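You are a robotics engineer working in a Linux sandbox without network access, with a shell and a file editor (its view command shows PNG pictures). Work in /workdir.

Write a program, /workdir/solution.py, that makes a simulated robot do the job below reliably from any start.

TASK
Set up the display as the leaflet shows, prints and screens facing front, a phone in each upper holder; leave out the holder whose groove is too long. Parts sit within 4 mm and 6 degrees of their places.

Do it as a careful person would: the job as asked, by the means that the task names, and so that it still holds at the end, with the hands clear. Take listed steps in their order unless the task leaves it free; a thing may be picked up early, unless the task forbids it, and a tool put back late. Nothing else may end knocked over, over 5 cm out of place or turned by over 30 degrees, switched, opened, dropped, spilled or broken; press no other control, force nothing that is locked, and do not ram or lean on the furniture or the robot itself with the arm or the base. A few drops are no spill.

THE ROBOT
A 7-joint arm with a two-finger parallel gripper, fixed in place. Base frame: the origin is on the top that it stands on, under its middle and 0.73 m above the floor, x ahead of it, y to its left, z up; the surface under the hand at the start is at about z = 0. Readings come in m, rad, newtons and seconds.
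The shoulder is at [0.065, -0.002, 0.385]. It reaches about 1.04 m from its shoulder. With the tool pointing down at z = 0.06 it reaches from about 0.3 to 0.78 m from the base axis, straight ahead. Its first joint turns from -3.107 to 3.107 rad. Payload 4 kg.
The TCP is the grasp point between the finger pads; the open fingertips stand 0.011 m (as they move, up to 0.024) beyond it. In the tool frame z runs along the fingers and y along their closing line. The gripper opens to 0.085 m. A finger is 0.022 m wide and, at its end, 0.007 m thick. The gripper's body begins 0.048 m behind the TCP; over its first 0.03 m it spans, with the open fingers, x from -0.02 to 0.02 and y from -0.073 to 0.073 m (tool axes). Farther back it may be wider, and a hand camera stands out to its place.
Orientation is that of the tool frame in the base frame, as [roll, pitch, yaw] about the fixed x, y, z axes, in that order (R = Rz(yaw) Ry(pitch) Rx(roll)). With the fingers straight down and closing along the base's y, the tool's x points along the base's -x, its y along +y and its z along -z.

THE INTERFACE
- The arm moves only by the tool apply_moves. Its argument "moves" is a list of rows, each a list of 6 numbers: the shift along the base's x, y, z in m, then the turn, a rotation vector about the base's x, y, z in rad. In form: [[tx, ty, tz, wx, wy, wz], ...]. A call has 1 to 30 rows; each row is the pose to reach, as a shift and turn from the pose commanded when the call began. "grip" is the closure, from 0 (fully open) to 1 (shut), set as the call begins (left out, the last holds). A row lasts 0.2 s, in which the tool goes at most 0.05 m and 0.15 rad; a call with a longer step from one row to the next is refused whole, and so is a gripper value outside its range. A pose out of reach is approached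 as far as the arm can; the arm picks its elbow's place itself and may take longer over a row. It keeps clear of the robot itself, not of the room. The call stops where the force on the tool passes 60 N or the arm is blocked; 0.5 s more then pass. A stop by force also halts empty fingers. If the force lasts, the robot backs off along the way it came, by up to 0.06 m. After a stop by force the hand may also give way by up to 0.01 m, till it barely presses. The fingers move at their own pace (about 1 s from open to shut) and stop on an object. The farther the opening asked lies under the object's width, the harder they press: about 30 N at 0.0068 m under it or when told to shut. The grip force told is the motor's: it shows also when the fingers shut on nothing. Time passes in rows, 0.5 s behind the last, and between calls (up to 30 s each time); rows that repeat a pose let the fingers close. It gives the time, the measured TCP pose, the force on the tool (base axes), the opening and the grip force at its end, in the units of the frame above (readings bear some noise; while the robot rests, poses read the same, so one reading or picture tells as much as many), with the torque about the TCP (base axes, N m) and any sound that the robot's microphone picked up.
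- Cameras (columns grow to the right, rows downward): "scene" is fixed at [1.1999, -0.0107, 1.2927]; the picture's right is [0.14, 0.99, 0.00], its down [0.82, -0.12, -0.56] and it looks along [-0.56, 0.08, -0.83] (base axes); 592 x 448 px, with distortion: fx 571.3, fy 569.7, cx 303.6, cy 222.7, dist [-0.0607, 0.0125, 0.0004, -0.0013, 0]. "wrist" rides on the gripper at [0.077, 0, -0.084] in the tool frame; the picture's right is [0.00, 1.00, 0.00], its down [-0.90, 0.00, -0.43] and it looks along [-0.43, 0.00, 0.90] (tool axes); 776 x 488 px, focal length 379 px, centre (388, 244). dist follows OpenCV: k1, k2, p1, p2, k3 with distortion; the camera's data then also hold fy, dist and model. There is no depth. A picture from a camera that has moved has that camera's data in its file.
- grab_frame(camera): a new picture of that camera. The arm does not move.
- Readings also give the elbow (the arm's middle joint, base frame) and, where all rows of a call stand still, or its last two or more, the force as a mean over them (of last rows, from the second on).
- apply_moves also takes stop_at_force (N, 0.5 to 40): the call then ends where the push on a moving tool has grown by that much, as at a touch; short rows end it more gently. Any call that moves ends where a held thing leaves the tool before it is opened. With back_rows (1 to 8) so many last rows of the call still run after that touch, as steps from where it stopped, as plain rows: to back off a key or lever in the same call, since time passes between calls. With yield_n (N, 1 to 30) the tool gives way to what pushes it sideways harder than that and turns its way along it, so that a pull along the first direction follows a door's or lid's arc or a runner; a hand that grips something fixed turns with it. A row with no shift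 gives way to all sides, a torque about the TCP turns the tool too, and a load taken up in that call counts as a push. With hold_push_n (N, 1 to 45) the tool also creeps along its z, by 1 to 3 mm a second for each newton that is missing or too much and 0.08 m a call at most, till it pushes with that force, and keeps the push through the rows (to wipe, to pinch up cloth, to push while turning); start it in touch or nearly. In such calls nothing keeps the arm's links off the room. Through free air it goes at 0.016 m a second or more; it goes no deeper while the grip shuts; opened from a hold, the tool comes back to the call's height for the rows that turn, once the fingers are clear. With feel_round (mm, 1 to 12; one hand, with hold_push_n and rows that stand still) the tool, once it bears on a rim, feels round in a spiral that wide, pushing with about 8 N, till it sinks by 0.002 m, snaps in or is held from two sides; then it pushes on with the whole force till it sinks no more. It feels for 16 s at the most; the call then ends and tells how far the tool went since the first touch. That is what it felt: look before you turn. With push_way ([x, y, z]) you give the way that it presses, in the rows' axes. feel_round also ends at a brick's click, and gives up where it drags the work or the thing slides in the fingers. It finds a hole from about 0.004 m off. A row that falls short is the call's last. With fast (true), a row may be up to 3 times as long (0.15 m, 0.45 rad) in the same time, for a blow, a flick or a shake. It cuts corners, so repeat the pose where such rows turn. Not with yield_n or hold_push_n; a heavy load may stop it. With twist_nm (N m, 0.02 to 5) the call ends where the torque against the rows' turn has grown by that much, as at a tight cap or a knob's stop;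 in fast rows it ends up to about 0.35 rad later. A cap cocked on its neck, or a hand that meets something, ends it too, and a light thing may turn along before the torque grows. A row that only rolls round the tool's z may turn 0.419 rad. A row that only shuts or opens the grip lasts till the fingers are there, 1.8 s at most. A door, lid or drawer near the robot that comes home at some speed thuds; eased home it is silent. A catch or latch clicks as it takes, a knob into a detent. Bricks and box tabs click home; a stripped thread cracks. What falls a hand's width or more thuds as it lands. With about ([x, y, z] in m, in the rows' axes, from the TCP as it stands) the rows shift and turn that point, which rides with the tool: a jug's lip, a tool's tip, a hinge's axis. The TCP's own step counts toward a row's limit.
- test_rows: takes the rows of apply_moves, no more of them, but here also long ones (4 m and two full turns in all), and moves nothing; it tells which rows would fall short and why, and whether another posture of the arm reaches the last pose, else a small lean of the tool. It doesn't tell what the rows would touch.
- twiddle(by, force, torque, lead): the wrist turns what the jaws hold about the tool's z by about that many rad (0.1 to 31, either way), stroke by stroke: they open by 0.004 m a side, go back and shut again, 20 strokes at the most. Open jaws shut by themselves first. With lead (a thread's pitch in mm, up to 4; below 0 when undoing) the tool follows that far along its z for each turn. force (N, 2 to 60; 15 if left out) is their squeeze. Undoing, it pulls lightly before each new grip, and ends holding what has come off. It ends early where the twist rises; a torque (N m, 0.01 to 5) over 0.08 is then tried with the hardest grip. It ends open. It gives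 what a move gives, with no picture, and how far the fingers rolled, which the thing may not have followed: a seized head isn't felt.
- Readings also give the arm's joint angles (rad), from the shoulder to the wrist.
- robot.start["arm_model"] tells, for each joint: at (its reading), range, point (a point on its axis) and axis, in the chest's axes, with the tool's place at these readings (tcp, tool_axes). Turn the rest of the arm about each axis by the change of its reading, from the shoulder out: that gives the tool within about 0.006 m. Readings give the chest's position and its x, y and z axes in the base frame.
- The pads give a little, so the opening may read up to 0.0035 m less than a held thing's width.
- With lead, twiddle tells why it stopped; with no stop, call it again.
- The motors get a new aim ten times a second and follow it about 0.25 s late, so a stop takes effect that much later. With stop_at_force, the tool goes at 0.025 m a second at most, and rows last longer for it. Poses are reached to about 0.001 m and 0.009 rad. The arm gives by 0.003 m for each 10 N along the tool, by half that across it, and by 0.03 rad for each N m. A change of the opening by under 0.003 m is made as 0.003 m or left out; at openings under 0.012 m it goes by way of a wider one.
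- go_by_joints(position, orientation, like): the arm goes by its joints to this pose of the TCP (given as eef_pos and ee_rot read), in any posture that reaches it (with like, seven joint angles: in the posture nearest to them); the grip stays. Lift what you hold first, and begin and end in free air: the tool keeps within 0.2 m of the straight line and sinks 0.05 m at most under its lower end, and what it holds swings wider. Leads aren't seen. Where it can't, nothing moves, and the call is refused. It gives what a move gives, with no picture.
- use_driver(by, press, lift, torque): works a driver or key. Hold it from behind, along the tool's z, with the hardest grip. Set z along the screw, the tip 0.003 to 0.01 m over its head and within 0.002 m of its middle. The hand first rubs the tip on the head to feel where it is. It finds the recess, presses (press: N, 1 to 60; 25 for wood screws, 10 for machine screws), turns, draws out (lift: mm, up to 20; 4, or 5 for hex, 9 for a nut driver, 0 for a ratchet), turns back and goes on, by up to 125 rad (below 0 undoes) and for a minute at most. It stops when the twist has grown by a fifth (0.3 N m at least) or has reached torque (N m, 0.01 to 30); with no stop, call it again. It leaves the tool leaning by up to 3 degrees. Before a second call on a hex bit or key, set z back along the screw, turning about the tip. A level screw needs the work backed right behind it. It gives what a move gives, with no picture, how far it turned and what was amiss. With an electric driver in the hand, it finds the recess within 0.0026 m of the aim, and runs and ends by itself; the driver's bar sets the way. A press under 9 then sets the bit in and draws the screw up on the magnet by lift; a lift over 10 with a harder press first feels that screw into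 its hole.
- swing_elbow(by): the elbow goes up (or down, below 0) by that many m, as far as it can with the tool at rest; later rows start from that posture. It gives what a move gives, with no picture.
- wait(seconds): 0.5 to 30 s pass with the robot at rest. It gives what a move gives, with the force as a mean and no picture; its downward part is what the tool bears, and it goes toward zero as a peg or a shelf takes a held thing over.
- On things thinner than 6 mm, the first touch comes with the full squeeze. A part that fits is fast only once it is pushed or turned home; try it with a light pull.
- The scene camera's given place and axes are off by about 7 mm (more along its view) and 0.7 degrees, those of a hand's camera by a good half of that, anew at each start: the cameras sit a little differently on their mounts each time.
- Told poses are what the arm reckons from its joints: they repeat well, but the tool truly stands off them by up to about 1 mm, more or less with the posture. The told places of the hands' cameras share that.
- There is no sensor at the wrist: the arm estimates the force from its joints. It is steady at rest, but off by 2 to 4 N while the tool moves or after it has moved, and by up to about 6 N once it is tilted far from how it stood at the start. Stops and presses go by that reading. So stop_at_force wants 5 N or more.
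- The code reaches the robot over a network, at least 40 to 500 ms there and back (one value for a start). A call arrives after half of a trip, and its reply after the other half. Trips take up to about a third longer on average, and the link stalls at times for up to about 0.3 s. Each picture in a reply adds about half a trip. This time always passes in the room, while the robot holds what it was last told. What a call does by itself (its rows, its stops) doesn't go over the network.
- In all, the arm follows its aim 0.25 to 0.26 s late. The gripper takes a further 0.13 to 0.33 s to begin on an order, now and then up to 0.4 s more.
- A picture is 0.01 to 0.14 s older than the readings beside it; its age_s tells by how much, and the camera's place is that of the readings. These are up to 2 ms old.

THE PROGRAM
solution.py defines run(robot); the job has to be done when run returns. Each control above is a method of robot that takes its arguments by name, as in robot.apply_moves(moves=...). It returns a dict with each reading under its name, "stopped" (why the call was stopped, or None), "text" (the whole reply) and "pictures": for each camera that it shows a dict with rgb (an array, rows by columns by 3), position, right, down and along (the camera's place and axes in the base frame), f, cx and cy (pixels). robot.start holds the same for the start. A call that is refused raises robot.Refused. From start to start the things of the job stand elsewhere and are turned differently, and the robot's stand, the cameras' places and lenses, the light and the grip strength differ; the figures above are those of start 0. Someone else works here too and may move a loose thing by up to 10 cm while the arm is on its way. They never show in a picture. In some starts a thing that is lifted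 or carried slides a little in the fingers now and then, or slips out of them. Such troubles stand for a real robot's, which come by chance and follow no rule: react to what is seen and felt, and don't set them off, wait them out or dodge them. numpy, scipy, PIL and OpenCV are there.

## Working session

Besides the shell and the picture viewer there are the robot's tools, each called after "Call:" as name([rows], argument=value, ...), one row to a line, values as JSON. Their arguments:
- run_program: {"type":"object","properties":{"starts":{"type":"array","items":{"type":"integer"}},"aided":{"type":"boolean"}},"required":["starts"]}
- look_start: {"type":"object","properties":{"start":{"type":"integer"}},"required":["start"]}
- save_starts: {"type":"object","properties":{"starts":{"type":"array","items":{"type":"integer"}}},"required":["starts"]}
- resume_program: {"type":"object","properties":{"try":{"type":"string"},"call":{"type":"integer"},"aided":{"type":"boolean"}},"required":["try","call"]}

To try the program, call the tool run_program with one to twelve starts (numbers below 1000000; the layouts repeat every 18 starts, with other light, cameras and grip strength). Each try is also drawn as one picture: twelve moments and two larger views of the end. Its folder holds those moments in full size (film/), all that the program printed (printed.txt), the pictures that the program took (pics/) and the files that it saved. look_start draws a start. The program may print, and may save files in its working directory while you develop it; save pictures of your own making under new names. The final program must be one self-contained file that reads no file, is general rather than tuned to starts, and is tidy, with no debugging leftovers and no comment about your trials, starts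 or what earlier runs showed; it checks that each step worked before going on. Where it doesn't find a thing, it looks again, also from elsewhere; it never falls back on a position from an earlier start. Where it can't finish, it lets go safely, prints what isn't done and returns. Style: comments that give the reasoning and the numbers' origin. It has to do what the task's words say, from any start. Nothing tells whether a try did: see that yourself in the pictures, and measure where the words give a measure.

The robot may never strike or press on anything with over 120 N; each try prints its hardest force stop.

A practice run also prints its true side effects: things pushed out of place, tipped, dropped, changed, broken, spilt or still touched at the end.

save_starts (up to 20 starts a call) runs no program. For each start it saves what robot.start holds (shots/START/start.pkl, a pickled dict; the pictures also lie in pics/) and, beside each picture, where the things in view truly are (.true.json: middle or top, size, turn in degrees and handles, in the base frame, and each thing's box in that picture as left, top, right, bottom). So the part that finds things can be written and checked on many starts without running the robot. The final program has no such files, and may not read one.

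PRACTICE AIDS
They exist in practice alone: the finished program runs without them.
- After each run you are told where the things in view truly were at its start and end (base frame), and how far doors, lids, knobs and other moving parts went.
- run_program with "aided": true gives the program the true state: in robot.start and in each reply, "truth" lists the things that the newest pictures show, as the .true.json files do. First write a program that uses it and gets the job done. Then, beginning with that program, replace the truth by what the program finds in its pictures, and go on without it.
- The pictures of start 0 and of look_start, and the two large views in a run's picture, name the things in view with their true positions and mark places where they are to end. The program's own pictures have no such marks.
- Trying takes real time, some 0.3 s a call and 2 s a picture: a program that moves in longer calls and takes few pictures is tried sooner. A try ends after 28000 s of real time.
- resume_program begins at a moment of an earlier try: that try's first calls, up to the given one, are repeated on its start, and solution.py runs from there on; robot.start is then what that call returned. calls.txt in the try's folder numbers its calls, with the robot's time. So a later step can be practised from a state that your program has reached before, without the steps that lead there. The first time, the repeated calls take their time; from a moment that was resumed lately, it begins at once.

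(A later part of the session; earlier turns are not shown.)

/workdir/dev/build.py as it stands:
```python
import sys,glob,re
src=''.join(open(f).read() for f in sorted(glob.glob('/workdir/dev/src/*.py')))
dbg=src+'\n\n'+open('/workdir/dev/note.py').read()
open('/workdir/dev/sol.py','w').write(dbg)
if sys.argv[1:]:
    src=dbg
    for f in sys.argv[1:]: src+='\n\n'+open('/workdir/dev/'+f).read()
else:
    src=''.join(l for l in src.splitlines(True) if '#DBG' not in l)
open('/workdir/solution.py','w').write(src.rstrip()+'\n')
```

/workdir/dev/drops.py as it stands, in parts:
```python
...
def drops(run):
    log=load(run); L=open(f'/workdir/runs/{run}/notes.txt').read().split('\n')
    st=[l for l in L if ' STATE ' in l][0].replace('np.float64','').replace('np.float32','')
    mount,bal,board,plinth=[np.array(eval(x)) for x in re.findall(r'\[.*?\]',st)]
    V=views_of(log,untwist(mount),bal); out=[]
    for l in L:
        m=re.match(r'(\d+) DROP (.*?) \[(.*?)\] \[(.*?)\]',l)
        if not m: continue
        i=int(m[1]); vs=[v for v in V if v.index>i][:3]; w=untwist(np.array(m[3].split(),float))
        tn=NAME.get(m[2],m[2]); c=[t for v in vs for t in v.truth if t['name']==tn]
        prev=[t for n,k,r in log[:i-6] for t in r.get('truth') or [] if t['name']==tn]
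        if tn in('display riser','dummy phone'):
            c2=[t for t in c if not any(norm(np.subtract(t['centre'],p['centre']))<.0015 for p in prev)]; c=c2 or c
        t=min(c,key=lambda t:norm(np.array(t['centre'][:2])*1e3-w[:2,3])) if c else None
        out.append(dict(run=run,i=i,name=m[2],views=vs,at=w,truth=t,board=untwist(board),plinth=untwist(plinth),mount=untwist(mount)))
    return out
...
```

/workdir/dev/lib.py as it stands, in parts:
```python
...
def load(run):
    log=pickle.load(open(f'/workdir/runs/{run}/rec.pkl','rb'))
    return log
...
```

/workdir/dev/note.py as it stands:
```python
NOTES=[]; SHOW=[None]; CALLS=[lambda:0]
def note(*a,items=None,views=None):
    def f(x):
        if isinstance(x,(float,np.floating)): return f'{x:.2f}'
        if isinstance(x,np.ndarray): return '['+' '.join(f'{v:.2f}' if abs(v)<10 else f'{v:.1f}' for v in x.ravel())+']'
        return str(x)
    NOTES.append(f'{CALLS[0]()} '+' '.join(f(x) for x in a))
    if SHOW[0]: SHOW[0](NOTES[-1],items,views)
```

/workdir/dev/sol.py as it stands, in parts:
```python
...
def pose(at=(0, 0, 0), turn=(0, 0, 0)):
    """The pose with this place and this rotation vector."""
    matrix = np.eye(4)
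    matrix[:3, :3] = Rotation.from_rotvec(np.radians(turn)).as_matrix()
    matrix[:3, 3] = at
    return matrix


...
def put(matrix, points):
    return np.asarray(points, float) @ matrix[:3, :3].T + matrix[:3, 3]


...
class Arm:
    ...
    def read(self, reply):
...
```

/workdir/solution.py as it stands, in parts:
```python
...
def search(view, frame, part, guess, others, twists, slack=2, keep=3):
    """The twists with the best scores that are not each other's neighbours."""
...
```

Call:
run_program(starts=[112,113,114,115,116,117,118,119,120,121,122,123], aided=true)

```text
start 112: the program ran to its end; ended at 609 s after 324 calls; force stops 0; side effects: none; picture: runs/046_start112/film.png
truly, at the start (base frame, m): display riser middle [0.212, -0.33, 0.057], turned 90.0 degrees; display riser middle [0.212, -0.272, 0.057], turned 90.0 degrees; display shelf middle [0.339, -0.496, 0.029], turned 21.0 degrees; green sign middle [0.307, -0.303, 0.062], turned 90.0 degrees; dummy phone middle [0.197, 0.165, 0.085], turned 90.0 degrees; yellow phone holder middle [0.31, 0.135, 0.033], turned 0.0 degrees; yellow name tile middle [0.442, -0.343, 0.027], turned 90.0 degrees; dummy phone middle [0.197, 0.28, 0.085], turned 90.0 degrees; purple phone holder middle [0.391, 0.217, 0.033], turned -11.0 degrees; purple name tile middle [0.442, -0.268, 0.027], turned 90.0 degrees; white phone holder middle [0.42, 0.135, 0.033], turned 0.0 degrees; white name tile middle [0.382, -0.343, 0.027], turned 90.0 degrees; red phone holder middle [0.297, 0.316, 0.032], turned -46.0 degrees; red name tile middle [0.382, -0.268, 0.027], turned 90.0 degrees; display leaflet middle [0.008, -0.43, 0.133], turned 93.0 degrees
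truly, at the end (base frame, m): display riser middle [0.229, -0.21, 0.061], turned 90.0 degrees; display riser middle [0.228, 0.06, 0.061], turned 90.0 degrees; display shelf middle [0.229, -0.075, 0.112], turned 90.0 degrees; green sign middle [0.23, -0.075, 0.165], turned 90.0 degrees; dummy phone middle [0.203, -0.161, 0.179], turned 91.0 degrees; yellow phone holder middle [0.218, -0.16, 0.125], turned 0.0 degrees; yellow name tile middle [0.276, -0.16, 0.114], turned 90.0 degrees; dummy phone middle [0.202, 0.01, 0.179], turned 91.0 degrees; purple phone holder middle [0.217, 0.011, 0.125], turned 1.0 degrees; purple name tile middle [0.276, 0.01, 0.114], turned 91.0 degrees; white phone holder middle [0.342, -0.135, 0.048], turned 0.0 degrees; white name tile middle [0.4, -0.135, 0.037], turned 90.0 degrees; red phone holder middle [0.341, -0.015, 0.047], turned 0.0 degrees; red name tile middle [0.4, -0.015, 0.037], turned 90.0 degrees; display plinth middle [0.292, -0.075, 0.021], turned 90.0 degrees; display ware board middle [0.312, -0.075, 0.021], turned 90.0 degrees
The display is set up.

start 113: the program ran to its end; ended at 743 s after 337 calls; force stops 0; side effects: none; picture: runs/046_start113/film.png
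truly, at the start (base frame, m): display riser middle [0.212, -0.28, 0.057], turned 90.0 degrees; display riser middle [0.212, -0.222, 0.057], turned 90.0 degrees; display shelf middle [0.312, -0.393, 0.029], turned 180.0 degrees; green sign middle [0.307, -0.253, 0.062], turned 90.0 degrees; dummy phone middle [0.197, 0.215, 0.085], turned 90.0 degrees; yellow phone holder middle [0.31, 0.185, 0.033], turned 0.0 degrees; yellow name tile middle [0.442, -0.293, 0.027], turned 90.0 degrees; dummy phone middle [0.197, 0.33, 0.085], turned 90.0 degrees; purple phone holder middle [0.42, 0.275, 0.033], turned 0.0 degrees; purple name tile middle [0.442, -0.218, 0.027], turned 90.0 degrees; white phone holder middle [0.42, 0.185, 0.033], turned 0.0 degrees; white name tile middle [0.382, -0.293, 0.027], turned 90.0 degrees; red phone holder middle [0.304, 0.376, 0.032], turned -92.0 degrees; red name tile middle [0.382, -0.218, 0.027], turned 90.0 degrees; long yellow phone holder middle [0.417, 0.365, 0.033], turned 0.0 degrees; display ware board middle [0.312, -0.025, 0.021], turned 90.0 degrees
truly, at the end (base frame, m): display riser middle [0.229, -0.16, 0.061], turned 90.0 degrees; display riser middle [0.23, 0.11, 0.061], turned 90.0 degrees; display shelf middle [0.23, -0.025, 0.112], turned 90.0 degrees; green sign middle [0.23, -0.024, 0.165], turned 90.0 degrees; dummy phone middle [0.203, -0.11, 0.179], turned 90.0 degrees; yellow phone holder middle [0.218, -0.11, 0.125], turned 0.0 degrees; yellow name tile middle [0.276, -0.11, 0.114], turned 90.0 degrees; dummy phone middle [0.203, 0.06, 0.179], turned 89.0 degrees; purple phone holder middle [0.218, 0.06, 0.125], turned -1.0 degrees; purple name tile middle [0.277, 0.06, 0.114], turned 90.0 degrees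; white phone holder middle [0.344, -0.085, 0.048], turned 0.0 degrees; white name tile middle [0.401, -0.086, 0.037], turned 90.0 degrees; red phone holder middle [0.342, 0.035, 0.047], turned 0.0 degrees; red name tile middle [0.401, 0.035, 0.037], turned 90.0 degrees; display plinth middle [0.293, -0.025, 0.021], turned 90.0 degrees; display ware board middle [0.312, -0.025, 0.021], turned 90.0 degrees
The display is set up.

start 114: the program ran to its end; ended at 736 s after 332 calls; force stops 0; side effects: none; picture: runs/046_start114/film.png
truly, at the start (base frame, m): display riser middle [0.454, -0.013, 0.057], turned 135.0 degrees; display riser middle [0.413, 0.028, 0.057], turned 135.0 degrees; display shelf middle [0.605, -0.022, 0.029], turned -135.0 degrees; green sign middle [0.502, 0.074, 0.062], turned 135.0 degrees; dummy phone middle [0.093, 0.327, 0.085], turned 135.0 degrees; yellow phone holder middle [0.194, 0.385, 0.033], turned 45.0 degrees; yellow name tile middle [0.626, 0.141, 0.027], turned 135.0 degrees; dummy phone middle [0.012, 0.408, 0.085], turned 135.0 degrees; purple phone holder middle [0.208, 0.527, 0.033], turned 45.0 degrees; purple name tile middle [0.573, 0.194, 0.027], turned 135.0 degrees; white phone holder middle [0.272, 0.463, 0.033], turned 45.0 degrees; white name tile middle [0.583, 0.099, 0.027], turned 135.0 degrees; red phone holder middle [0.067, 0.513, 0.032], turned 45.0 degrees; red name tile middle [0.53, 0.152, 0.027], turned 135.0 degrees; display plinth middle [0.33, 0.224, 0.021], turned 135.0 degrees; display ware board middle [0.344, 0.238, 0.021], turned 135.0 degrees
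truly, at the end (base frame, m): display riser middle [0.381, 0.084, 0.061], turned 135.0 degrees; display riser middle [0.19, 0.275, 0.061], turned 135.0 degrees; display shelf middle [0.286, 0.18, 0.112], turned 135.0 degrees; green sign middle [0.286, 0.18, 0.165], turned 135.0 degrees; dummy phone middle [0.328, 0.102, 0.179], turned 135.0 degrees; yellow phone holder middle [0.338, 0.112, 0.125], turned 45.0 degrees; yellow name tile middle [0.378, 0.153, 0.114], turned 135.0 degrees; dummy phone middle [0.206, 0.22, 0.179], turned 135.0 degrees; purple phone holder middle [0.217, 0.232, 0.125], turned 45.0 degrees; purple name tile middle [0.259, 0.273, 0.114], turned 135.0 degrees; white phone holder middle [0.409, 0.217, 0.048], turned 45.0 degrees; white name tile middle [0.45, 0.258, 0.037], turned 134.0 degrees; red phone holder middle [0.322, 0.302, 0.047], turned 45.0 degrees; red name tile middle [0.365, 0.343, 0.037], turned 135.0 degrees; display plinth middle [0.33, 0.224, 0.021], turned 135.0 degrees; display ware board middle [0.344, 0.238, 0.021], turned 135.0 degrees
The display is set up.

start 115: the program ran to its end; ended at 583 s after 317 calls; force stops 0; side effects: none; picture: runs/046_start115/film.png
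truly, at the start (base frame, m): display riser middle [0.454, -0.013, 0.057], turned 135.0 degrees; display riser middle [0.413, 0.028, 0.057], turned 135.0 degrees; display shelf middle [0.605, -0.022, 0.029], turned -135.0 degrees; green sign middle [0.502, 0.074, 0.062], turned 135.0 degrees; dummy phone middle [0.093, 0.327, 0.085], turned 135.0 degrees; yellow phone holder middle [0.194, 0.385, 0.033], turned 45.0 degrees; yellow name tile middle [0.626, 0.141, 0.027], turned 135.0 degrees; dummy phone middle [0.012, 0.408, 0.085], turned 135.0 degrees; purple phone holder middle [0.204, 0.504, 0.033], turned -128.0 degrees; purple name tile middle [0.573, 0.194, 0.027], turned 135.0 degrees; white phone holder middle [0.272, 0.463, 0.033], turned 45.0 degrees; white name tile middle [0.583, 0.099, 0.027], turned 135.0 degrees; red phone holder middle [0.072, 0.495, 0.032], turned 31.0 degrees; red name tile middle [0.53, 0.152, 0.027], turned 135.0 degrees; display leaflet middle [0.355, -0.248, 0.133], turned 144.0 degrees
truly, at the end (base frame, m): display riser middle [0.382, 0.084, 0.061], turned 135.0 degrees; display shelf middle [0.286, 0.179, 0.112], turned 135.0 degrees; green sign middle [0.286, 0.179, 0.165], turned 135.0 degrees; dummy phone middle [0.328, 0.099, 0.179], turned 135.0 degrees; yellow phone holder middle [0.338, 0.109, 0.125], turned 45.0 degrees; yellow name tile middle [0.379, 0.152, 0.114], turned 136.0 degrees; dummy phone middle [0.206, 0.218, 0.179], turned 135.0 degrees; purple phone holder middle [0.216, 0.229, 0.125], turned 45.0 degrees; purple name tile middle [0.259, 0.272, 0.114], turned 135.0 degrees; white phone holder middle [0.408, 0.217, 0.048], turned 44.0 degrees; white name tile middle [0.45, 0.259, 0.037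], turned 135.0 degrees; red phone holder middle [0.323, 0.301, 0.047], turned 44.0 degrees; red name tile middle [0.365, 0.344, 0.037], turned 135.0 degrees; display plinth middle [0.331, 0.224, 0.021], turned 135.0 degrees; display ware board middle [0.344, 0.238, 0.021], turned 135.0 degrees
The display is set up.

start 116: the program ran to its end; ended at 682 s after 358 calls; force stops 0; side effects: none; picture: runs/046_start116/film.png
truly, at the start (base frame, m): display riser middle [0.454, -0.013, 0.057], turned 135.0 degrees; display riser middle [0.413, 0.028, 0.057], turned 135.0 degrees; display shelf middle [0.628, -0.044, 0.029], turned 43.0 degrees; green sign middle [0.502, 0.074, 0.062], turned 135.0 degrees; dummy phone middle [0.093, 0.327, 0.085], turned 135.0 degrees; yellow phone holder middle [0.194, 0.385, 0.033], turned 45.0 degrees; yellow name tile middle [0.626, 0.141, 0.027], turned 135.0 degrees; dummy phone middle [0.012, 0.408, 0.085], turned 135.0 degrees; purple phone holder middle [0.209, 0.527, 0.033], turned 45.0 degrees; purple name tile middle [0.573, 0.194, 0.027], turned 135.0 degrees; white phone holder middle [0.272, 0.463, 0.033], turned 45.0 degrees; white name tile middle [0.583, 0.098, 0.027], turned 135.0 degrees; red phone holder middle [0.067, 0.513, 0.032], turned 45.0 degrees; red name tile middle [0.53, 0.151, 0.027], turned 135.0 degrees; display plinth middle [0.33, 0.224, 0.021], turned 135.0 degrees; display ware board middle [0.344, 0.238, 0.021], turned 135.0 degrees
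truly, at the end (base frame, m): display riser middle [0.382, 0.084, 0.061], turned 135.0 degrees; display riser middle [0.19, 0.275, 0.061], turned 135.0 degrees; display shelf middle [0.286, 0.18, 0.112], turned 135.0 degrees; green sign middle [0.286, 0.18, 0.165], turned 135.0 degrees; dummy phone middle [0.328, 0.099, 0.179], turned 136.0 degrees; yellow phone holder middle [0.337, 0.11, 0.125], turned 46.0 degrees; yellow name tile middle [0.38, 0.152, 0.114], turned 135.0 degrees; dummy phone middle [0.208, 0.222, 0.179], turned 135.0 degrees; purple phone holder middle [0.219, 0.233, 0.125], turned 45.0 degrees; purple name tile middle [0.259, 0.272, 0.114], turned 135.0 degrees; white phone holder middle [0.41, 0.217, 0.048], turned 45.0 degrees; white name tile middle [0.45, 0.258, 0.037], turned 135.0 degrees; red phone holder middle [0.323, 0.301, 0.047], turned 44.0 degrees; red name tile middle [0.365, 0.343, 0.037], turned 135.0 degrees; display plinth middle [0.33, 0.224, 0.021], turned 135.0 degrees; display ware board middle [0.344, 0.238, 0.021], turned 135.0 degrees
riser: it slid in the fingers
The display is set up.

start 117: the program ran to its end; ended at 738 s after 356 calls; force stops 0; side effects: none; picture: runs/046_start117/film.png
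truly, at the start (base frame, m): display riser middle [0.212, -0.38, 0.057], turned 90.0 degrees; display riser middle [0.212, -0.322, 0.057], turned 90.0 degrees; display shelf middle [0.357, -0.55, 0.029], turned 169.0 degrees; green sign middle [0.307, -0.353, 0.062], turned 90.0 degrees; dummy phone middle [0.197, 0.115, 0.085], turned 90.0 degrees; yellow phone holder middle [0.31, 0.085, 0.033], turned 0.0 degrees; yellow name tile middle [0.442, -0.393, 0.027], turned 90.0 degrees; dummy phone middle [0.197, 0.23, 0.085], turned 90.0 degrees; purple phone holder middle [0.388, 0.179, 0.033], turned 102.0 degrees; purple name tile middle [0.442, -0.318, 0.027], turned 90.0 degrees; white phone holder middle [0.42, 0.085, 0.033], turned 0.0 degrees; white name tile middle [0.382, -0.393, 0.027], turned 90.0 degrees; red phone holder middle [0.31, 0.265, 0.032], turned 0.0 degrees; red name tile middle [0.382, -0.318, 0.027], turned 90.0 degrees; display plinth middle [0.292, -0.125, 0.021], turned 90.0 degrees; display ware board middle [0.312, -0.125, 0.021], turned 90.0 degrees
truly, at the end (base frame, m): display riser middle [0.228, -0.26, 0.061], turned 90.0 degrees; display riser middle [0.228, 0.01, 0.061], turned 90.0 degrees; display shelf middle [0.229, -0.125, 0.112], turned 90.0 degrees; green sign middle [0.229, -0.124, 0.165], turned 90.0 degrees; dummy phone middle [0.202, -0.21, 0.179], turned 90.0 degrees; yellow phone holder middle [0.217, -0.21, 0.125], turned -1.0 degrees; yellow name tile middle [0.275, -0.21, 0.114], turned 90.0 degrees; dummy phone middle [0.2, -0.039, 0.179], turned 90.0 degrees; purple phone holder middle [0.216, -0.04, 0.125], turned 0.0 degrees; purple name tile middle [0.275, -0.04, 0.114], turned 90.0 degrees;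 white phone holder middle [0.342, -0.185, 0.048], turned 0.0 degrees; white name tile middle [0.4, -0.185, 0.037], turned 89.0 degrees; red phone holder middle [0.341, -0.065, 0.047], turned 0.0 degrees; red name tile middle [0.4, -0.065, 0.037], turned 89.0 degrees; display plinth middle [0.292, -0.125, 0.021], turned 90.0 degrees; display ware board middle [0.312, -0.125, 0.021], turned 90.0 degrees
The display is set up.

start 118: the program ran to its end; ended at 586 s after 319 calls; force stops 0; side effects: none; picture: runs/046_start118/film.png
truly, at the start (base frame, m): display riser middle [0.383, 0.058, 0.057], turned 135.0 degrees; display riser middle [0.342, 0.099, 0.057], turned 135.0 degrees; display shelf middle [0.534, 0.049, 0.029], turned -135.0 degrees; green sign middle [0.431, 0.144, 0.062], turned 135.0 degrees; dummy phone middle [0.023, 0.397, 0.085], turned 135.0 degrees; yellow phone holder middle [0.124, 0.456, 0.033], turned 45.0 degrees; yellow name tile middle [0.555, 0.211, 0.027], turned 135.0 degrees; dummy phone middle [-0.059, 0.479, 0.085], turned 135.0 degrees; purple phone holder middle [0.138, 0.598, 0.033], turned 45.0 degrees; purple name tile middle [0.502, 0.264, 0.027], turned 135.0 degrees; white phone holder middle [0.194, 0.528, 0.033], turned 152.0 degrees; white name tile middle [0.513, 0.169, 0.027], turned 135.0 degrees; red phone holder middle [-0.004, 0.583, 0.032], turned 45.0 degrees; red name tile middle [0.46, 0.222, 0.027], turned 135.0 degrees; display plinth middle [0.26, 0.295, 0.021], turned 135.0 degrees; display ware board middle [0.274, 0.309, 0.021], turned 135.0 degrees
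truly, at the end (base frame, m): display riser middle [0.31, 0.155, 0.061], turned 135.0 degrees; display riser middle [0.119, 0.346, 0.061], turned 135.0 degrees; display shelf middle [0.215, 0.251, 0.112], turned 135.0 degrees; green sign middle [0.215, 0.252, 0.165], turned 135.0 degrees; dummy phone middle [0.257, 0.172, 0.179], turned 135.0 degrees; yellow phone holder middle [0.267, 0.182, 0.125], turned 44.0 degrees; yellow name tile middle [0.308, 0.224, 0.114], turned 135.0 degrees; dummy phone middle [0.136, 0.292, 0.179], turned 135.0 degrees; purple phone holder middle [0.147, 0.303, 0.125], turned 45.0 degrees; purple name tile middle [0.188, 0.344, 0.114], turned 135.0 degrees; white phone holder middle [0.338, 0.288, 0.048], turned 45.0 degrees; white name tile middle [0.379, 0.33, 0.037], turned 135.0 degrees; red phone holder middle [0.252, 0.374, 0.047], turned 44.0 degrees; red name tile middle [0.294, 0.414, 0.037], turned 135.0 degrees; display plinth middle [0.26, 0.295, 0.021], turned 135.0 degrees; display ware board middle [0.274, 0.309, 0.021], turned 135.0 degrees
The display is set up.

start 119: the program ran to its end; ended at 596 s after 319 calls; force stops 0; side effects: none; picture: runs/046_start119/film.png
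truly, at the start (base frame, m): display riser middle [0.362, -0.38, 0.057], turned 90.0 degrees; display riser middle [0.362, -0.322, 0.057], turned 90.0 degrees; display shelf middle [0.462, -0.493, 0.029], turned 180.0 degrees; green sign middle [0.457, -0.353, 0.062], turned 90.0 degrees; dummy phone middle [0.347, 0.115, 0.085], turned 90.0 degrees; yellow phone holder middle [0.443, 0.1, 0.033], turned 91.0 degrees; yellow name tile middle [0.592, -0.393, 0.027], turned 90.0 degrees; dummy phone middle [0.347, 0.23, 0.085], turned 90.0 degrees; purple phone holder middle [0.57, 0.175, 0.033], turned 0.0 degrees; purple name tile middle [0.592, -0.318, 0.027], turned 90.0 degrees; white phone holder middle [0.542, 0.08, 0.033], turned -77.0 degrees; white name tile middle [0.532, -0.393, 0.027], turned 90.0 degrees; red phone holder middle [0.45, 0.247, 0.032], turned 13.0 degrees; red name tile middle [0.532, -0.318, 0.027], turned 90.0 degrees; display leaflet middle [0.15, -0.492, 0.133], turned 89.0 degrees; display plinth middle [0.442, -0.125, 0.021], turned 90.0 degrees
truly, at the end (base frame, m): display riser middle [0.379, -0.261, 0.061], turned 90.0 degrees; display shelf middle [0.38, -0.126, 0.112], turned 90.0 degrees; green sign middle [0.379, -0.127, 0.165], turned 90.0 degrees; dummy phone middle [0.353, -0.212, 0.179], turned 90.0 degrees; yellow phone holder middle [0.368, -0.212, 0.125], turned 0.0 degrees; yellow name tile middle [0.426, -0.212, 0.114], turned 90.0 degrees; dummy phone middle [0.351, -0.043, 0.179], turned 91.0 degrees; purple phone holder middle [0.367, -0.041, 0.125], turned 0.0 degrees; purple name tile middle [0.426, -0.042, 0.114], turned 90.0 degrees; white phone holder middle [0.492, -0.186, 0.048], turned 0.0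 degrees; white name tile middle [0.55, -0.186, 0.037], turned 90.0 degrees; red phone holder middle [0.491, -0.065, 0.047], turned 0.0 degrees; red name tile middle [0.551, -0.066, 0.037], turned 90.0 degrees; display plinth middle [0.442, -0.125, 0.021], turned 90.0 degrees; display ware board middle [0.462, -0.125, 0.021], turned 90.0 degrees
The display is set up.

start 120: the program ran to its end; ended at 704 s after 381 calls; force stops 0; side effects: none; picture: runs/046_start120/film.png
truly, at the start (base frame, m): display riser middle [0.419, -0.048, 0.057], turned 135.0 degrees; display riser middle [0.378, -0.007, 0.057], turned 135.0 degrees; display shelf middle [0.624, -0.09, 0.029], turned -130.0 degrees; green sign middle [0.467, 0.038, 0.062], turned 135.0 degrees; dummy phone middle [0.058, 0.291, 0.085], turned 135.0 degrees; yellow phone holder middle [0.159, 0.35, 0.033], turned 45.0 degrees; yellow name tile middle [0.59, 0.106, 0.027], turned 135.0 degrees; purple phone holder middle [0.173, 0.492, 0.033], turned 45.0 degrees; purple name tile middle [0.537, 0.159, 0.027], turned 135.0 degrees; white phone holder middle [0.237, 0.428, 0.033], turned 45.0 degrees; white name tile middle [0.548, 0.063, 0.027], turned 135.0 degrees; red phone holder middle [0.045, 0.472, 0.032], turned -37.0 degrees; red name tile middle [0.495, 0.116, 0.027], turned 135.0 degrees; long yellow phone holder middle [0.107, 0.553, 0.033], turned 45.0 degrees; display plinth middle [0.295, 0.189, 0.021], turned 135.0 degrees; display ware board middle [0.309, 0.203, 0.021], turned 135.0 degrees
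truly, at the end (base frame, m): display riser middle [0.363, 0.066, 0.061], turned 135.0 degrees; display riser middle [0.173, 0.257, 0.061], turned 135.0 degrees; display shelf middle [0.269, 0.162, 0.112], turned 135.0 degrees; green sign middle [0.269, 0.162, 0.165], turned 135.0 degrees; dummy phone middle [0.311, 0.083, 0.179], turned 135.0 degrees; yellow phone holder middle [0.321, 0.094, 0.125], turned 45.0 degrees; yellow name tile middle [0.362, 0.134, 0.114], turned 134.0 degrees; dummy phone middle [0.19, 0.203, 0.179], turned 135.0 degrees; purple phone holder middle [0.201, 0.213, 0.125], turned 45.0 degrees; purple name tile middle [0.242, 0.254, 0.114], turned 135.0 degrees; white phone holder middle [0.391, 0.199, 0.048], turned 44.0 degrees; white name tile middle [0.432, 0.24, 0.037], turned 135.0 degrees; red phone holder middle [0.305, 0.284, 0.047], turned 45.0 degrees; red name tile middle [0.348, 0.325, 0.037], turned 135.0 degrees; display plinth middle [0.313, 0.206, 0.021], turned 135.0 degrees; display ware board middle [0.309, 0.203, 0.021], turned 135.0 degrees
The display is set up.

start 121: the program ran to its end; ended at 775 s after 344 calls; force stops 0; side effects: none; picture: runs/046_start121/film.png
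truly, at the start (base frame, m): display riser middle [0.454, -0.013, 0.057], turned 135.0 degrees; display riser middle [0.413, 0.028, 0.057], turned 135.0 degrees; display shelf middle [0.605, -0.022, 0.029], turned -135.0 degrees; green sign middle [0.502, 0.074, 0.062], turned 135.0 degrees; dummy phone middle [0.093, 0.327, 0.085], turned 135.0 degrees; yellow phone holder middle [0.194, 0.385, 0.033], turned 45.0 degrees; yellow name tile middle [0.626, 0.141, 0.027], turned 135.0 degrees; dummy phone middle [0.012, 0.408, 0.085], turned 135.0 degrees; purple phone holder middle [0.208, 0.527, 0.033], turned 45.0 degrees; purple name tile middle [0.573, 0.194, 0.027], turned 135.0 degrees; white phone holder middle [0.272, 0.463, 0.033], turned 45.0 degrees; white name tile middle [0.583, 0.099, 0.027], turned 135.0 degrees; red phone holder middle [0.07, 0.508, 0.032], turned 173.0 degrees; red name tile middle [0.53, 0.152, 0.027], turned 135.0 degrees; display plinth middle [0.33, 0.224, 0.021], turned 135.0 degrees; display ware board middle [0.344, 0.238, 0.021], turned 135.0 degrees
truly, at the end (base frame, m): display riser middle [0.381, 0.085, 0.061], turned 135.0 degrees; display riser middle [0.19, 0.275, 0.061], turned 135.0 degrees; display shelf middle [0.286, 0.18, 0.112], turned 135.0 degrees; green sign middle [0.286, 0.181, 0.165], turned 135.0 degrees; dummy phone middle [0.326, 0.102, 0.179], turned 135.0 degrees; yellow phone holder middle [0.337, 0.112, 0.125], turned 45.0 degrees; yellow name tile middle [0.378, 0.154, 0.114], turned 135.0 degrees; dummy phone middle [0.205, 0.221, 0.179], turned 135.0 degrees; purple phone holder middle [0.216, 0.232, 0.125], turned 45.0 degrees; purple name tile middle [0.258, 0.274, 0.114], turned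 135.0 degrees; white phone holder middle [0.408, 0.219, 0.048], turned 45.0 degrees; white name tile middle [0.449, 0.259, 0.037], turned 135.0 degrees; red phone holder middle [0.322, 0.302, 0.047], turned 45.0 degrees; red name tile middle [0.364, 0.344, 0.037], turned 135.0 degrees; display plinth middle [0.33, 0.225, 0.021], turned 135.0 degrees; display ware board middle [0.344, 0.238, 0.021], turned 135.0 degrees
The display is set up.

start 122: the program ran to its end; ended at 742 s after 385 calls; force stops 0; side effects: none; picture: runs/046_start122/film.png
truly, at the start (base frame, m): display riser middle [0.383, -0.013, 0.057], turned 135.0 degrees; display riser middle [0.342, 0.028, 0.057], turned 135.0 degrees; display shelf middle [0.534, -0.022, 0.029], turned -135.0 degrees; green sign middle [0.431, 0.074, 0.062], turned 135.0 degrees; dummy phone middle [0.022, 0.327, 0.085], turned 135.0 degrees; yellow phone holder middle [0.113, 0.396, 0.033], turned 160.0 degrees; yellow name tile middle [0.555, 0.141, 0.027], turned 135.0 degrees; dummy phone middle [-0.059, 0.408, 0.085], turned 135.0 degrees; purple phone holder middle [0.138, 0.527, 0.033], turned 45.0 degrees; purple name tile middle [0.502, 0.194, 0.027], turned 135.0 degrees; white phone holder middle [0.201, 0.463, 0.033], turned 45.0 degrees; white name tile middle [0.513, 0.098, 0.027], turned 135.0 degrees; red phone holder middle [-0.004, 0.513, 0.032], turned 45.0 degrees; red name tile middle [0.46, 0.152, 0.027], turned 135.0 degrees; display plinth middle [0.259, 0.224, 0.021], turned 135.0 degrees; display ware board middle [0.274, 0.238, 0.021], turned 135.0 degrees
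truly, at the end (base frame, m): display riser middle [0.328, 0.101, 0.061], turned 135.0 degrees; display riser middle [0.137, 0.293, 0.061], turned 135.0 degrees; display shelf middle [0.232, 0.197, 0.112], turned 135.0 degrees; green sign middle [0.233, 0.197, 0.165], turned 135.0 degrees; dummy phone middle [0.272, 0.119, 0.179], turned 135.0 degrees; yellow phone holder middle [0.284, 0.128, 0.125], turned 45.0 degrees; yellow name tile middle [0.325, 0.17, 0.114], turned 135.0 degrees; dummy phone middle [0.152, 0.235, 0.179], turned 136.0 degrees; purple phone holder middle [0.162, 0.247, 0.125], turned 46.0 degrees; purple name tile middle [0.205, 0.29, 0.114], turned 135.0 degrees; white phone holder middle [0.356, 0.235, 0.048], turned 45.0 degrees; white name tile middle [0.397, 0.276, 0.037], turned 135.0 degrees; red phone holder middle [0.269, 0.319, 0.047], turned 45.0 degrees; red name tile middle [0.311, 0.361, 0.037], turned 135.0 degrees; display plinth middle [0.277, 0.242, 0.021], turned 135.0 degrees; display ware board middle [0.274, 0.239, 0.021], turned 135.0 degrees
The display is set up.

start 123: the program ran to its end; ended at 664 s after 348 calls; force stops 0; side effects: none; picture: runs/046_start123/film.png
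truly, at the start (base frame, m): display riser middle [0.212, -0.28, 0.057], turned 90.0 degrees; display riser middle [0.212, -0.222, 0.057], turned 90.0 degrees; display shelf middle [0.362, -0.472, 0.028], turned -180.0 degrees; green sign middle [0.307, -0.253, 0.062], turned 90.0 degrees; dummy phone middle [0.197, 0.215, 0.085], turned 90.0 degrees; yellow phone holder middle [0.297, 0.199, 0.033], turned -119.0 degrees; yellow name tile middle [0.442, -0.293, 0.027], turned 90.0 degrees; dummy phone middle [0.197, 0.33, 0.085], turned 90.0 degrees; purple phone holder middle [0.42, 0.275, 0.033], turned 0.0 degrees; purple name tile middle [0.442, -0.218, 0.027], turned 90.0 degrees; white phone holder middle [0.42, 0.185, 0.033], turned 0.0 degrees; white name tile middle [0.382, -0.293, 0.027], turned 90.0 degrees; red phone holder middle [0.31, 0.365, 0.032], turned 0.0 degrees; red name tile middle [0.382, -0.218, 0.027], turned 90.0 degrees; long yellow phone holder middle [0.417, 0.365, 0.033], turned 0.0 degrees; display plinth middle [0.292, -0.025, 0.021], turned 90.0 degrees
truly, at the end (base frame, m): display riser middle [0.229, -0.16, 0.061], turned 90.0 degrees; display shelf middle [0.229, -0.025, 0.112], turned 90.0 degrees; green sign middle [0.229, -0.025, 0.165], turned 90.0 degrees; dummy phone middle [0.202, -0.11, 0.179], turned 90.0 degrees; yellow phone holder middle [0.216, -0.11, 0.125], turned 0.0 degrees; yellow name tile middle [0.275, -0.11, 0.114], turned 90.0 degrees; dummy phone middle [0.2, 0.06, 0.179], turned 89.0 degrees; purple phone holder middle [0.216, 0.06, 0.125], turned -1.0 degrees; purple name tile middle [0.275, 0.06, 0.114], turned 90.0 degrees; white phone holder middle [0.343, -0.085, 0.048], turned 0.0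 degrees; white name tile middle [0.4, -0.086, 0.037], turned 90.0 degrees; red phone holder middle [0.341, 0.035, 0.047], turned 0.0 degrees; red name tile middle [0.401, 0.034, 0.037], turned 90.0 degrees; display plinth middle [0.292, -0.025, 0.021], turned 90.0 degrees; display ware board middle [0.312, -0.025, 0.021], turned 90.0 degrees
The display is set up.
```

```bash
cd /workdir/dev; python3 verdict.py $(for s in $(seq 112 123); do echo 046_start$s; done); cp -r src src_c9; cat src/40_arm.py
```

```text
== 046_start112 325 all within 2.4 mm / 2 deg
== 046_start113 338 all within 2.4 mm / 2 deg
== 046_start114 333 all within 2.4 mm / 2 deg
== 046_start115 318 dummy phone [-0.9  2.6  0. ] yaw 0 tilt 21
== 046_start116 359 purple phone holder [-0.1 -3.4  0. ] yaw 0 tilt 0
    58 TROUBLE riser it slid in the fingers
== 046_start117 357 all within 2.4 mm / 2 deg
    72 LOW ELBOW [-59.9 75.1 -12.2 43.0 23.3 74.8 35.7]
    73 LOW ELBOW [-59.9 75.1 -12.3 43.0 23.3 74.8 35.7]
    74 LOW ELBOW [-59.9 75.1 -12.3 43.1 23.3 74.8 35.7]
    161 LOW ELBOW [-44.7 81.2 -44.8 128.7 -39.8 -5.39 158.4]
    162 LOW ELBOW [-44.7 81.2 -44.8 128.7 -39.9 -5.39 158.4]
    163 LOW ELBOW [-44.7 81.2 -44.8 128.7 -39.9 -5.39 158.4]
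== 046_start118 320 all within 2.4 mm / 2 deg
== 046_start119 320 yellow phone holder [-2.  -1.5  0. ] yaw 0 tilt 0; yellow name tile [-2.  -1.5  0. ] yaw 0 tilt 0; purple name tile [-2.  -1.5  0. ] yaw 0 tilt 0; dummy phone [-3.  1.  0.] yaw 1 tilt 21
== 046_start120 382 all within 2.4 mm / 2 deg
== 046_start121 345 all within 2.4 mm / 2 deg
== 046_start122 386 dummy phone [-1.6  3.3  0. ] yaw 1 tilt 21
== 046_start123 349 all within 2.4 mm / 2 deg
# ------------------------------------------------------------------------------------ arm

class Arm:
    """Moves the hand by rows, and keeps track of where it is and of how the wrist is wound."""

    def __init__(self, robot):
        self.robot = robot
        self.read(robot.start)
        self.aim = self.at                      # where the last command should bring the hand
        model = robot.start["arm_model"]
        chest = np.array(robot.start["chest position"])
        shoulder, elbow, wrist, tcp = ((np.array(point) + chest) * 1000
                                       for point in (*model["point"][1::2], model["tcp"]))
        self.shoulder = shoulder
        self.upper_arm, self.forearm, self.hand = norm(elbow - shoulder), norm(wrist - elbow), norm(tcp - wrist)
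        bend = model["range"][3][1]
        # Fully folded, with 5 mm more for the joints' offsets to the side.
        self.least_reach = 5 + np.sqrt(self.upper_arm ** 2 + self.forearm ** 2
                                       + 2 * self.upper_arm * self.forearm * np.cos(bend))
        self.most_reach = self.upper_arm + self.forearm - 12        # with the elbow still a little bent
        self.mount, self.balance = TOLD_MOUNT, np.ones(3)

    def read(self, reply):
        self.at = np.eye(4)
        self.at[:3, :3] = Rotation.from_euler("xyz", reply["ee_rot"]).as_matrix()
        self.at[:3, 3] = np.array(reply["eef_pos"]) * 1000
        self.opening = reply["width"] * 1000
        self.force = np.array(reply["force"])
        self.joints = np.degrees(reply["joint angles"])
        self.stopped = reply["stopped"]

    def polar(self, tool):
        """Azimuth and radius of the wrist, the TCP's height, the hand's lean and its spin.

        Lean and spin count from the radial direction; at spin 0 the camera is on the far
        side and the last joint in the middle of its range.
        """
        wrist = tool[:3, 3] - self.hand * tool[:3, 2] - self.shoulder
        azimuth = np.degrees(np.arctan2(wrist[1], wrist[0]))
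        local = pose(turn=(0, 0, -azimuth)) @ tool
        axis = np.cross((0, 0, 1), -local[:3, 2])
        lean = axis / max(norm(axis), 1e-9) * (180 - tilt_of(local))
        return np.array([azimuth, norm(wrist[:2]), tool[2, 3], *lean[:2], heading_of(pose(turn=-lean) @ local)])

    def from_polar(self, azimuth, radius, height, lean_x, lean_y, spin):
        tool = pose(turn=(0, 0, azimuth)) @ pose((radius, 0, 0), (lean_x, lean_y, 0)) @ pointing_down(spin)
        tool[:3, 3] += self.shoulder + self.hand * tool[:3, 2]
        tool[2, 3] = height
        return tool

    def ease(self, tool):
        """How well the arm reaches the pose: the margin, in mm, to being folded or stretched."""
        reach = norm(tool[:3, 3] - self.hand * tool[:3, 2] - self.shoulder)
        return min(reach - self.least_reach, self.most_reach - reach)

    def in_reach(self, tool):
        """The pose, shifted to or from the shoulder's axis as far as the arm needs."""
        polar, height = self.polar(tool), (tool[:3, 3] - self.hand * tool[:3, 2] - self.shoulder)[2]
        polar[1] = np.clip(polar[1], *np.sqrt(np.maximum(np.square([self.least_reach, self.most_reach]) - height ** 2, 0)))
        return self.from_polar(*polar)

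    def arc(self, start, end, bulge=0):
        """Poses round the shoulder from start to end; the wrist turns the way that unwinds it."""
        first, last = self.polar(start), self.polar(end)
        q = self.joints
        heading = q[0] - q[2] * np.cos(np.radians(q[1])) - q[4] * np.cos(np.radians(q[1] + q[3])) + q[6]
        wound = heading - self.polar(self.at)[0]
        if abs(first[5]) > 100:
            first[5] = wound + wrapped(first[5] - wound)
        if abs(last[5]) > 170 and abs(first[5]) > 100:
            last[5] = first[5] + wrapped(last[5] - first[5])
        change = np.abs(last - first)
        length = np.radians(change[0]) * max(first[1], last[1]) + change[1] + change[2] + np.pi * bulge
        count = int(max(length / 25, (change[0] + change[3] + change[4] + change[5]) / 6)) + 1
        return [self.from_polar(*(first + (last - first) * share + (0, bulge * np.sin(np.pi * share), 0, 0, 0, 0)))
                for share in np.arange(1, count + 1) / count]

    @staticmethod
    def straight(start, end, step=25, angle_step=5):
        distance, angle = apart(start, end)
        count = int(max(distance / step, angle / angle_step)) + 1
        turn = twist(inv(start) @ end)[3:]
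        poses = [start @ pose(turn=turn * k / count) for k in range(1, count + 1)]
        for k, each in enumerate(poses, 1):
            each[:3, 3] = start[:3, 3] + (end[:3, 3] - start[:3, 3]) * k / count
        return poses

    def rows(self, poses):
        """The poses as shifts and turns from the aim; the turns run on past half a circle."""
        rows, last = [], np.zeros(3)
        for each in poses:
            turn = Rotation.from_matrix(each[:3, :3] @ self.aim[:3, :3].T).as_rotvec()
            other = turn * (1 - 2 * np.pi / max(norm(turn), 1e-9))
            last = min(turn, other, key=lambda vector: norm(vector - last))
            rows.append([float(value) for value in (*(each[:3, 3] - self.aim[:3, 3]) / 1000, *last)])
        return rows

    def follow(self, poses, opening=None, touching=False, **options):
        """Runs through the poses. Returns whether it got to the last one.

        In free air, half of the remaining error is put down to the arm's sag and lag, and
        is made up for in the next move.
        """
        if opening is not None:
            options["grip"] = float(np.clip(1 - opening / FULL_OPENING, 0, 1))
        # A row may be 50 mm and 8.6 degrees long.
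        poses = [each for pair in zip([self.aim] + poses, poses) for each in self.straight(*pair, 48, 8)]
        for first in range(0, len(poses), 26):
            chunk = poses[first:first + 26]
            self.read(self.robot.apply_moves(moves=self.rows(chunk), **options))
            self.aim = chunk[-1]
            distance, angle = apart(self.aim, self.at)
            if self.stopped or distance > 4 or angle > 2.5:
                self.aim = self.at
                return False
            # The elbow drifts aside as the hand spins. Down there the forearm might sweep the display.
            if not touching and "stop_at_force" not in options and (np.abs(self.joints[1:3]) > (55, 30)).all():
                self.read(self.robot.swing_elbow(by=0.3))
                note('swung', self.joints, twist(inv(self.aim) @ self.at)) #DBG
        if not touching:
            self.aim = self.aim @ untwist(twist(inv(self.aim) @ self.at) / 2)
        return True

    def go(self, end, step=25, **options):
        return self.follow(self.straight(self.aim, end, step), **options)

    def rise(self, height):
        self.follow([self.in_reach(tool) for tool in self.straight(self.aim, at_least(self.aim, height))])

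    def unwind(self, height):
        """Goes up, and there into the posture with the elbow on top and the arm untwisted."""
        self.rise(height + 50)                  # the hand may sink that far on the way
        azimuth, *_, spin = self.polar(self.aim)
        note('unwind', self.joints) #DBG
        with suppress(self.robot.Refused):      # then nothing has moved
            self.read(self.robot.go_by_joints(position=(self.aim[:3, 3] / 1000).tolist(),
                                              orientation=Rotation.from_matrix(self.aim[:3, :3]).as_euler("xyz").tolist(),
                                              like=np.radians((azimuth, 0, 0, 100, 0, 70, spin)).tolist()))
            self.aim = self.at
        note('unwound', self.joints) #DBG

    def grip(self, opening):
        """Sets the opening and waits for the fingers, which take up to 1.8 s."""
        self.follow([self.aim], opening=opening, touching=True)
        for _ in range(3):
            before = self.opening
            self.follow([self.aim], touching=True)
            if abs(self.opening - before) < 0.3:
                break

    def look(self):
        picture = self.robot.grab_frame(camera="wrist")["pictures"]["wrist"]
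        return View(picture, self.opening, self.mount, self.balance)

    def viewpoint(self, target, distance, heading, pitch=0):
        """The hand's pose that shows the target a little above the picture's middle, clear of
        the fingers. With a pitch of 25 degrees the camera looks straight down."""
        tool = pointing_down(heading) @ pose(turn=(0, pitch, 0))
        camera = tool @ self.mount
        tool[:3, 3] = target - put(camera, (0, -0.17 * distance, distance))
        return tool
```

```bash
cd /workdir/dev; cat events.py; python3 events.py 046_start116 | cut -c1-170 | tail -30; grep -n "purple holder\|phone" ../runs/046_start116/notes.txt | grep -v " holder purple" | cut -c1-160 | tail -42
```

```text
"""events.py runs...: what the truth shows: things that moved on their own, slid or fell"""
from lib import *
for run in sys.argv[1:]:
    log=load(run); known=[]; tool=None; print('==',run,len(log))
    for i,(n,k,r) in enumerate(log):
        if 'ee_rot' in r:
            tool=np.eye(4); tool[:3,:3]=Rotation.from_euler('xyz',r['ee_rot']).as_matrix(); tool[:3,3]=np.array(r['eef_pos'])*1e3; gf=r['grip_force']; w=r['width']*1e3
        for t in r.get('truth') or []:
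            p=np.array(t['centre'])*1e3; c=[o for o in known if o['name']==t['name'] and o['i']<i]
            if t['name'] in ('display riser','dummy phone') and sum(o['name']==t['name'] for o in known)<2 and (not c or norm(c[0]['p']-p)>20) : c=[]
            rel=put(inv(tool),p); held=gf>10 and norm(rel)<90
            if not c: known.append(dict(name=t['name'],p=p,yaw=t['yaw'],tilt=t['tilt'],i=i,rel=rel,gf=gf,near=norm(rel))); continue
            o=min(c,key=lambda o:min(norm(o['p']-p),norm(o['rel']-rel) if o['gf']>10 and o['near']<90 else 1e9))
            moved=norm(o['p']-p)>2.5 or abs(wrapped(o['yaw']-t['yaw']))>2.5 or abs(o['tilt']-t['tilt'])>2.5
            if moved:
                if o['gf']>10 and o['near']<90:
                    if norm(rel-o['rel'])>2.2: print(' ',i,'IN HAND',t['name'],(rel-o['rel']).round(1),'w',round(w,1),'z',p[2],'tilt',o['tilt'],t['tilt'])
                else: print(' ',i,'MOVED',t['name'],o['p'],o['yaw'],o['tilt'],'->',p,t['yaw'],t['tilt'],'hand at',round(o['near']),round(norm(rel)))
            o.update(p=p,yaw=t['yaw'],tilt=t['tilt'],i=i,rel=rel,gf=gf,near=norm(rel))
== 046_start116 359
  34 IN HAND display riser [0.6 0.2 2.9] w 12.0 z 111.0 tilt 0 0
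  52 IN HAND display riser [-0.3  0.  19.4] w 12.0 z 88.0 tilt 0 0
  113 IN HAND green sign [-4.2 -0.  -0. ] w 85.3 z 165.0 tilt 0 5
  119 MOVED green sign [283. 177. 165.] 135.0 5 -> [285. 179. 165.] 135.0 1 hand at 59 59
  135 IN HAND yellow phone holder [-0.8 -0.2 -2.4] w 73.5 z 170.0 tilt 1 5
  157 IN HAND purple phone holder [0.6 0.9 5.8] w 59.2 z 131.0 tilt 0 6
  227 IN HAND yellow name tile [0.6 0.3 2.4] w 48.1 z 114.0 tilt 0 1
  326 IN HAND dummy phone [-3.2  1.1  1.5] w 76.4 z 179.0 tilt 17 20
  339 IN HAND dummy phone [0.8 0.6 4.6] w 70.8 z 316.0 tilt 0 10
  348 IN HAND dummy phone [-3.8 -0.8  1.7] w 76.4 z 179.0 tilt 17 21
88:144 grasp purple holder 0.82 [0.00 20.0 26.5] -90.00 0.00
89:147 fit purple holder [-0.36 0.78 0.03 0.10 0.04 -0.12] 1.00 152
91:153 held purple holder [-0.23 -0.04 -0.63 0.09 -0.19 -0.20] 0.92 200
92:156 held purple holder [-0.45 0.05 -0.17 0.01 -0.24 -0.04] 0.90 199
93:158 held purple holder [1.07 0.17 3.12 -0.12 -6.33 0.43] 0.97 193
98:166 fit purple holder [0.69 -1.77 0.07 0.00 0.00 -0.20] 0.91 152
99:166 rests purple holder [0.69 -1.77 0.07 0.00 0.00 -0.20] [1.91 0.20]
130:213 fit purple holder [0.54 -2.13 0.06 0.01 -0.00 -0.20] 0.86 183
131:213 rests purple holder [0.54 -2.13 0.06 0.01 -0.00 -0.20] [2.21 0.20]
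194:308 fit purple holder [0.61 -2.06 0.06 0.01 -0.00 0.03] 0.87 185
195:308 rests purple holder [0.61 -2.06 0.06 0.01 -0.00 0.03] [2.16 0.03]
208:308 grasp phone 0.20 [-0.00 0.05 129.6] -90.00 6.00
209:310 fit phone [-0.33 2.01 -0.23 0.51 -0.05 -0.08] 0.97 236
211:316 held phone [-1.16 0.07 0.23 -0.12 0.68 0.01] 0.95 316
212:319 held phone [-0.29 -0.12 0.29 -0.03 0.24 0.04] 0.95 317
213:321 held phone [-0.15 0.00 0.13 -0.01 0.05 -0.02] 0.97 317
217:329 fit phone [-0.39 1.34 -0.02 1.00 0.00 0.22] 0.98 255
218:329 rests phone [-0.39 1.34 -0.02 1.00 0.00 0.22] [0.39 1.02]
219:329 grasp phone 0.48 [-0.00 0.09 129.6] -90.00 12.00
220:332 fit phone [-0.42 1.96 -0.30 0.51 0.05 -0.20] 0.90 248
222:338 held phone [-1.19 -0.00 -0.22 -0.04 0.62 0.00] 0.92 323
223:341 held phone [0.48 -0.01 4.97 -0.02 0.27 0.03] 0.93 323
224:343 held phone [0.01 0.04 -0.02 0.03 0.00 0.01] 0.96 323
228:351 fit phone [-0.58 -0.43 -0.05 -0.55 -0.01 0.36] 0.89 287
229:351 rests phone [-0.58 -0.43 -0.05 -0.55 -0.01 0.36] [0.62 0.66]
237:357 fit purple holder [0.33 -2.13 0.01 -0.00 -0.00 0.61] 0.74 88
238:357 rests purple holder [0.33 -2.13 0.01 -0.00 -0.00 0.61] [2.15 0.61]
251:357 fit phone [0.12 -0.85 0.04 0.98 0.01 1.11] 0.87 427
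252:357 rests phone [0.12 -0.85 0.04 0.98 0.01 1.11] [1.06 1.48]
253:357 fit phone [0.27 1.26 0.11 -0.22 0.01 0.63] 0.68 513
254:357 rests phone [0.27 1.26 0.11 -0.22 0.01 0.63] [0.82 0.67]
```

```bash
cd /workdir/dev; cat > t44.py <<'E'
from lib import *
import re,glob,os
WANT=[('display shelf',0,63.5,112),('green sign',0,63.5,165),
 ('yellow phone holder',-85,75.5,125),('purple phone holder',85,75.5,125),('white phone holder',-60,-50,47.5),('red phone holder',60,-50,47.5),
 ('yellow name tile',-85,17.5,114),('purple name tile',85,17.5,114),('white name tile',-60,-108,37),('red name tile',60,-108,37),('dummy phone',-85,90,179),('dummy phone',85,90,179)]
R={}
for pre in sys.argv[1:]:
  for d in sorted(glob.glob(f'/workdir/runs/{pre}_start*')):
    run=os.path.basename(d)
    log=load(run); seen=[t for n,k,r in log for t in r.get('truth') or []]
    pl=[t for t in seen if t['name']=='display plinth'][-1]; K=inv(pose((*np.array(pl['centre'][:2])*1e3,0),(0,0,pl['yaw'])))
    notes=open(d+'/notes.txt').read(); row={}
    for name,x,y,z in WANT:
        c=[put(K,np.array(t['centre'])*1e3)-(x,y,z) for t in seen if t['name']==name]
        c=[e for e in c if norm(e)<20]
        if c: row[name,x]=c[-1]
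    if len(row)<12: continue
    for (name,x),e in row.items():
        short=name.replace('phone holder','holder').replace('display ','').replace('green ','')
        m=re.findall(r'rests '+short+r' \[(.*?)\]',notes); m=np.array(m[-1].split(),float)[:3] if m else np.zeros(3)
        base=row['display shelf',0] if name.split()[0] in('yellow','purple','green') else row[('yellow' if x<0 else 'purple')+' phone holder',x] if 'dummy' in name else 0
        R.setdefault((name,x),[]).append(np.r_[e,e-base,e-base-m])
for k,v in R.items():
    v=np.array(v); print(f'{k[0][:14]:14}',len(v),'plinth',v[:,:2].mean(0).round(1),v[:,:2].std(0).round(1),'max',norm(v[:,:3],axis=1).max().round(1),'| base',v[:,3:5].mean(0).round(1),v[:,3:5].std(0).round(1),'max',norm(v[:,3:6],axis=1).max().round(1),'| true-meas',v[:,6:8].mean(0).round(1),v[:,6:8].std(0).round(1))
E
python3 t44.py 040 046
```

```text
display shelf  23 plinth [-0.2 -0.7] [0.5 0.5] max 1.8 | base [-0.2 -0.7] [0.5 0.5] max 1.8 | true-meas [ 0.  -0.1] [0.5 0.4]
green sign     23 plinth [-0.  -0.9] [0.8 0.5] max 2.1 | base [ 0.1 -0.2] [0.5 0.5] max 1.4 | true-meas [ 0.1 -0. ] [0.4 0.4]
yellow phone h 23 plinth [-0.3 -0.3] [0.7 1. ] max 2.5 | base [-0.1  0.4] [0.6 0.9] max 2.2 | true-meas [ 0.3 -0.1] [0.8 0.9]
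purple phone h 23 plinth [-0.   0.1] [0.7 1.3] max 3.4 | base [0.1 0.8] [0.6 1. ] max 2.5 | true-meas [0.6 0.5] [0.5 0.6]
white phone ho 23 plinth [-0.3 -0.4] [0.7 0.6] max 2.3 | base [-0.3 -0.4] [0.7 0.6] max 2.3 | true-meas [-0.1  0.7] [0.4 0.5]
red phone hold 23 plinth [0.2 0.6] [0.5 0.5] max 1.6 | base [0.2 0.6] [0.5 0.5] max 1.6 | true-meas [0.3 0.7] [0.5 0.4]
yellow name ti 23 plinth [-0.1 -1.1] [0.8 0.5] max 2.5 | base [ 0.1 -0.4] [0.7 0.4] max 1.7 | true-meas [0.2 0.5] [0.5 0.5]
purple name ti 23 plinth [-0.3 -1.1] [0.7 0.5] max 2.7 | base [-0.1 -0.4] [0.6 0.4] max 1.5 | true-meas [-0.2  0.4] [0.4 0.4]
white name til 23 plinth [-0.2 -0.4] [0.6 0.5] max 1.2 | base [-0.2 -0.4] [0.6 0.5] max 1.2 | true-meas [-0.1 -0.1] [0.4 0.6]
red name tile  23 plinth [-0.1 -0.3] [0.5 0.6] max 1.4 | base [-0.1 -0.3] [0.5 0.6] max 1.4 | true-meas [-0.2 -0. ] [0.4 0.5]
dummy phone    23 plinth [-0.6 -0.4] [1.  0.8] max 2.5 | base [-0.2 -0.1] [0.8 0.4] max 2.1 | true-meas [-0.2 -0.1] [0.8 0.4]
dummy phone    23 plinth [-0.5  1.3] [1.  1.4] max 3.7 | base [-0.5  1.1] [0.7 0.5] max 2.5 | true-meas [-0.5  1.1] [0.7 0.5]
```

```bash
cd /workdir/dev; python3 build.py; cat > lint.py <<'E'
import ast,re,collections
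s=open('/workdir/solution.py').read(); t=ast.parse(s)
words=collections.Counter(re.findall(r'[A-Za-z_]\w*',re.sub(r'#.*','',re.sub(r'""".*?"""','',s,flags=re.S))))
print('once:',[w for w,c in words.items() if c==1 and re.search(r'(def|class) '+w+r'\b|^'+w+r'\b.*=|self\.'+w+r'\b[^(]*=|import.*\b'+w+r'\b',s,re.M)])
for f in ast.walk(t):
    if isinstance(f,ast.FunctionDef):
        st={n.id for n in ast.walk(f) if isinstance(n,ast.Name) and isinstance(n.ctx,ast.Store)}|{a.arg for a in f.args.args}
        ld={n.id for n in ast.walk(f) if isinstance(n,ast.Name) and isinstance(n.ctx,ast.Load)}
        u=st-ld-{'_','self'}
        if u: print(f.name,'unused',u)
for a in set(re.findall(r'self\.(\w+)\s*(?:,|=)',s)):
    if len(re.findall(r'\.'+a+r'\b',s))<2: print('attr',a)
L=s.split('\n'); print(len(L),'lines; >120:',[(i+1,len(l)) for i,l in enumerate(L) if len(l)>120])
E
python3 lint.py
```

```text
once: ['run']
take unused {'cost'}
measure_load unused {'count'}
attr force
1807 lines; >120: [(575, 122), (711, 122), (815, 123), (891, 122), (1242, 124), (1290, 125), (1314, 131), (1396, 122), (1428, 129), (1430, 122), (1446, 128), (1537, 128)]
```

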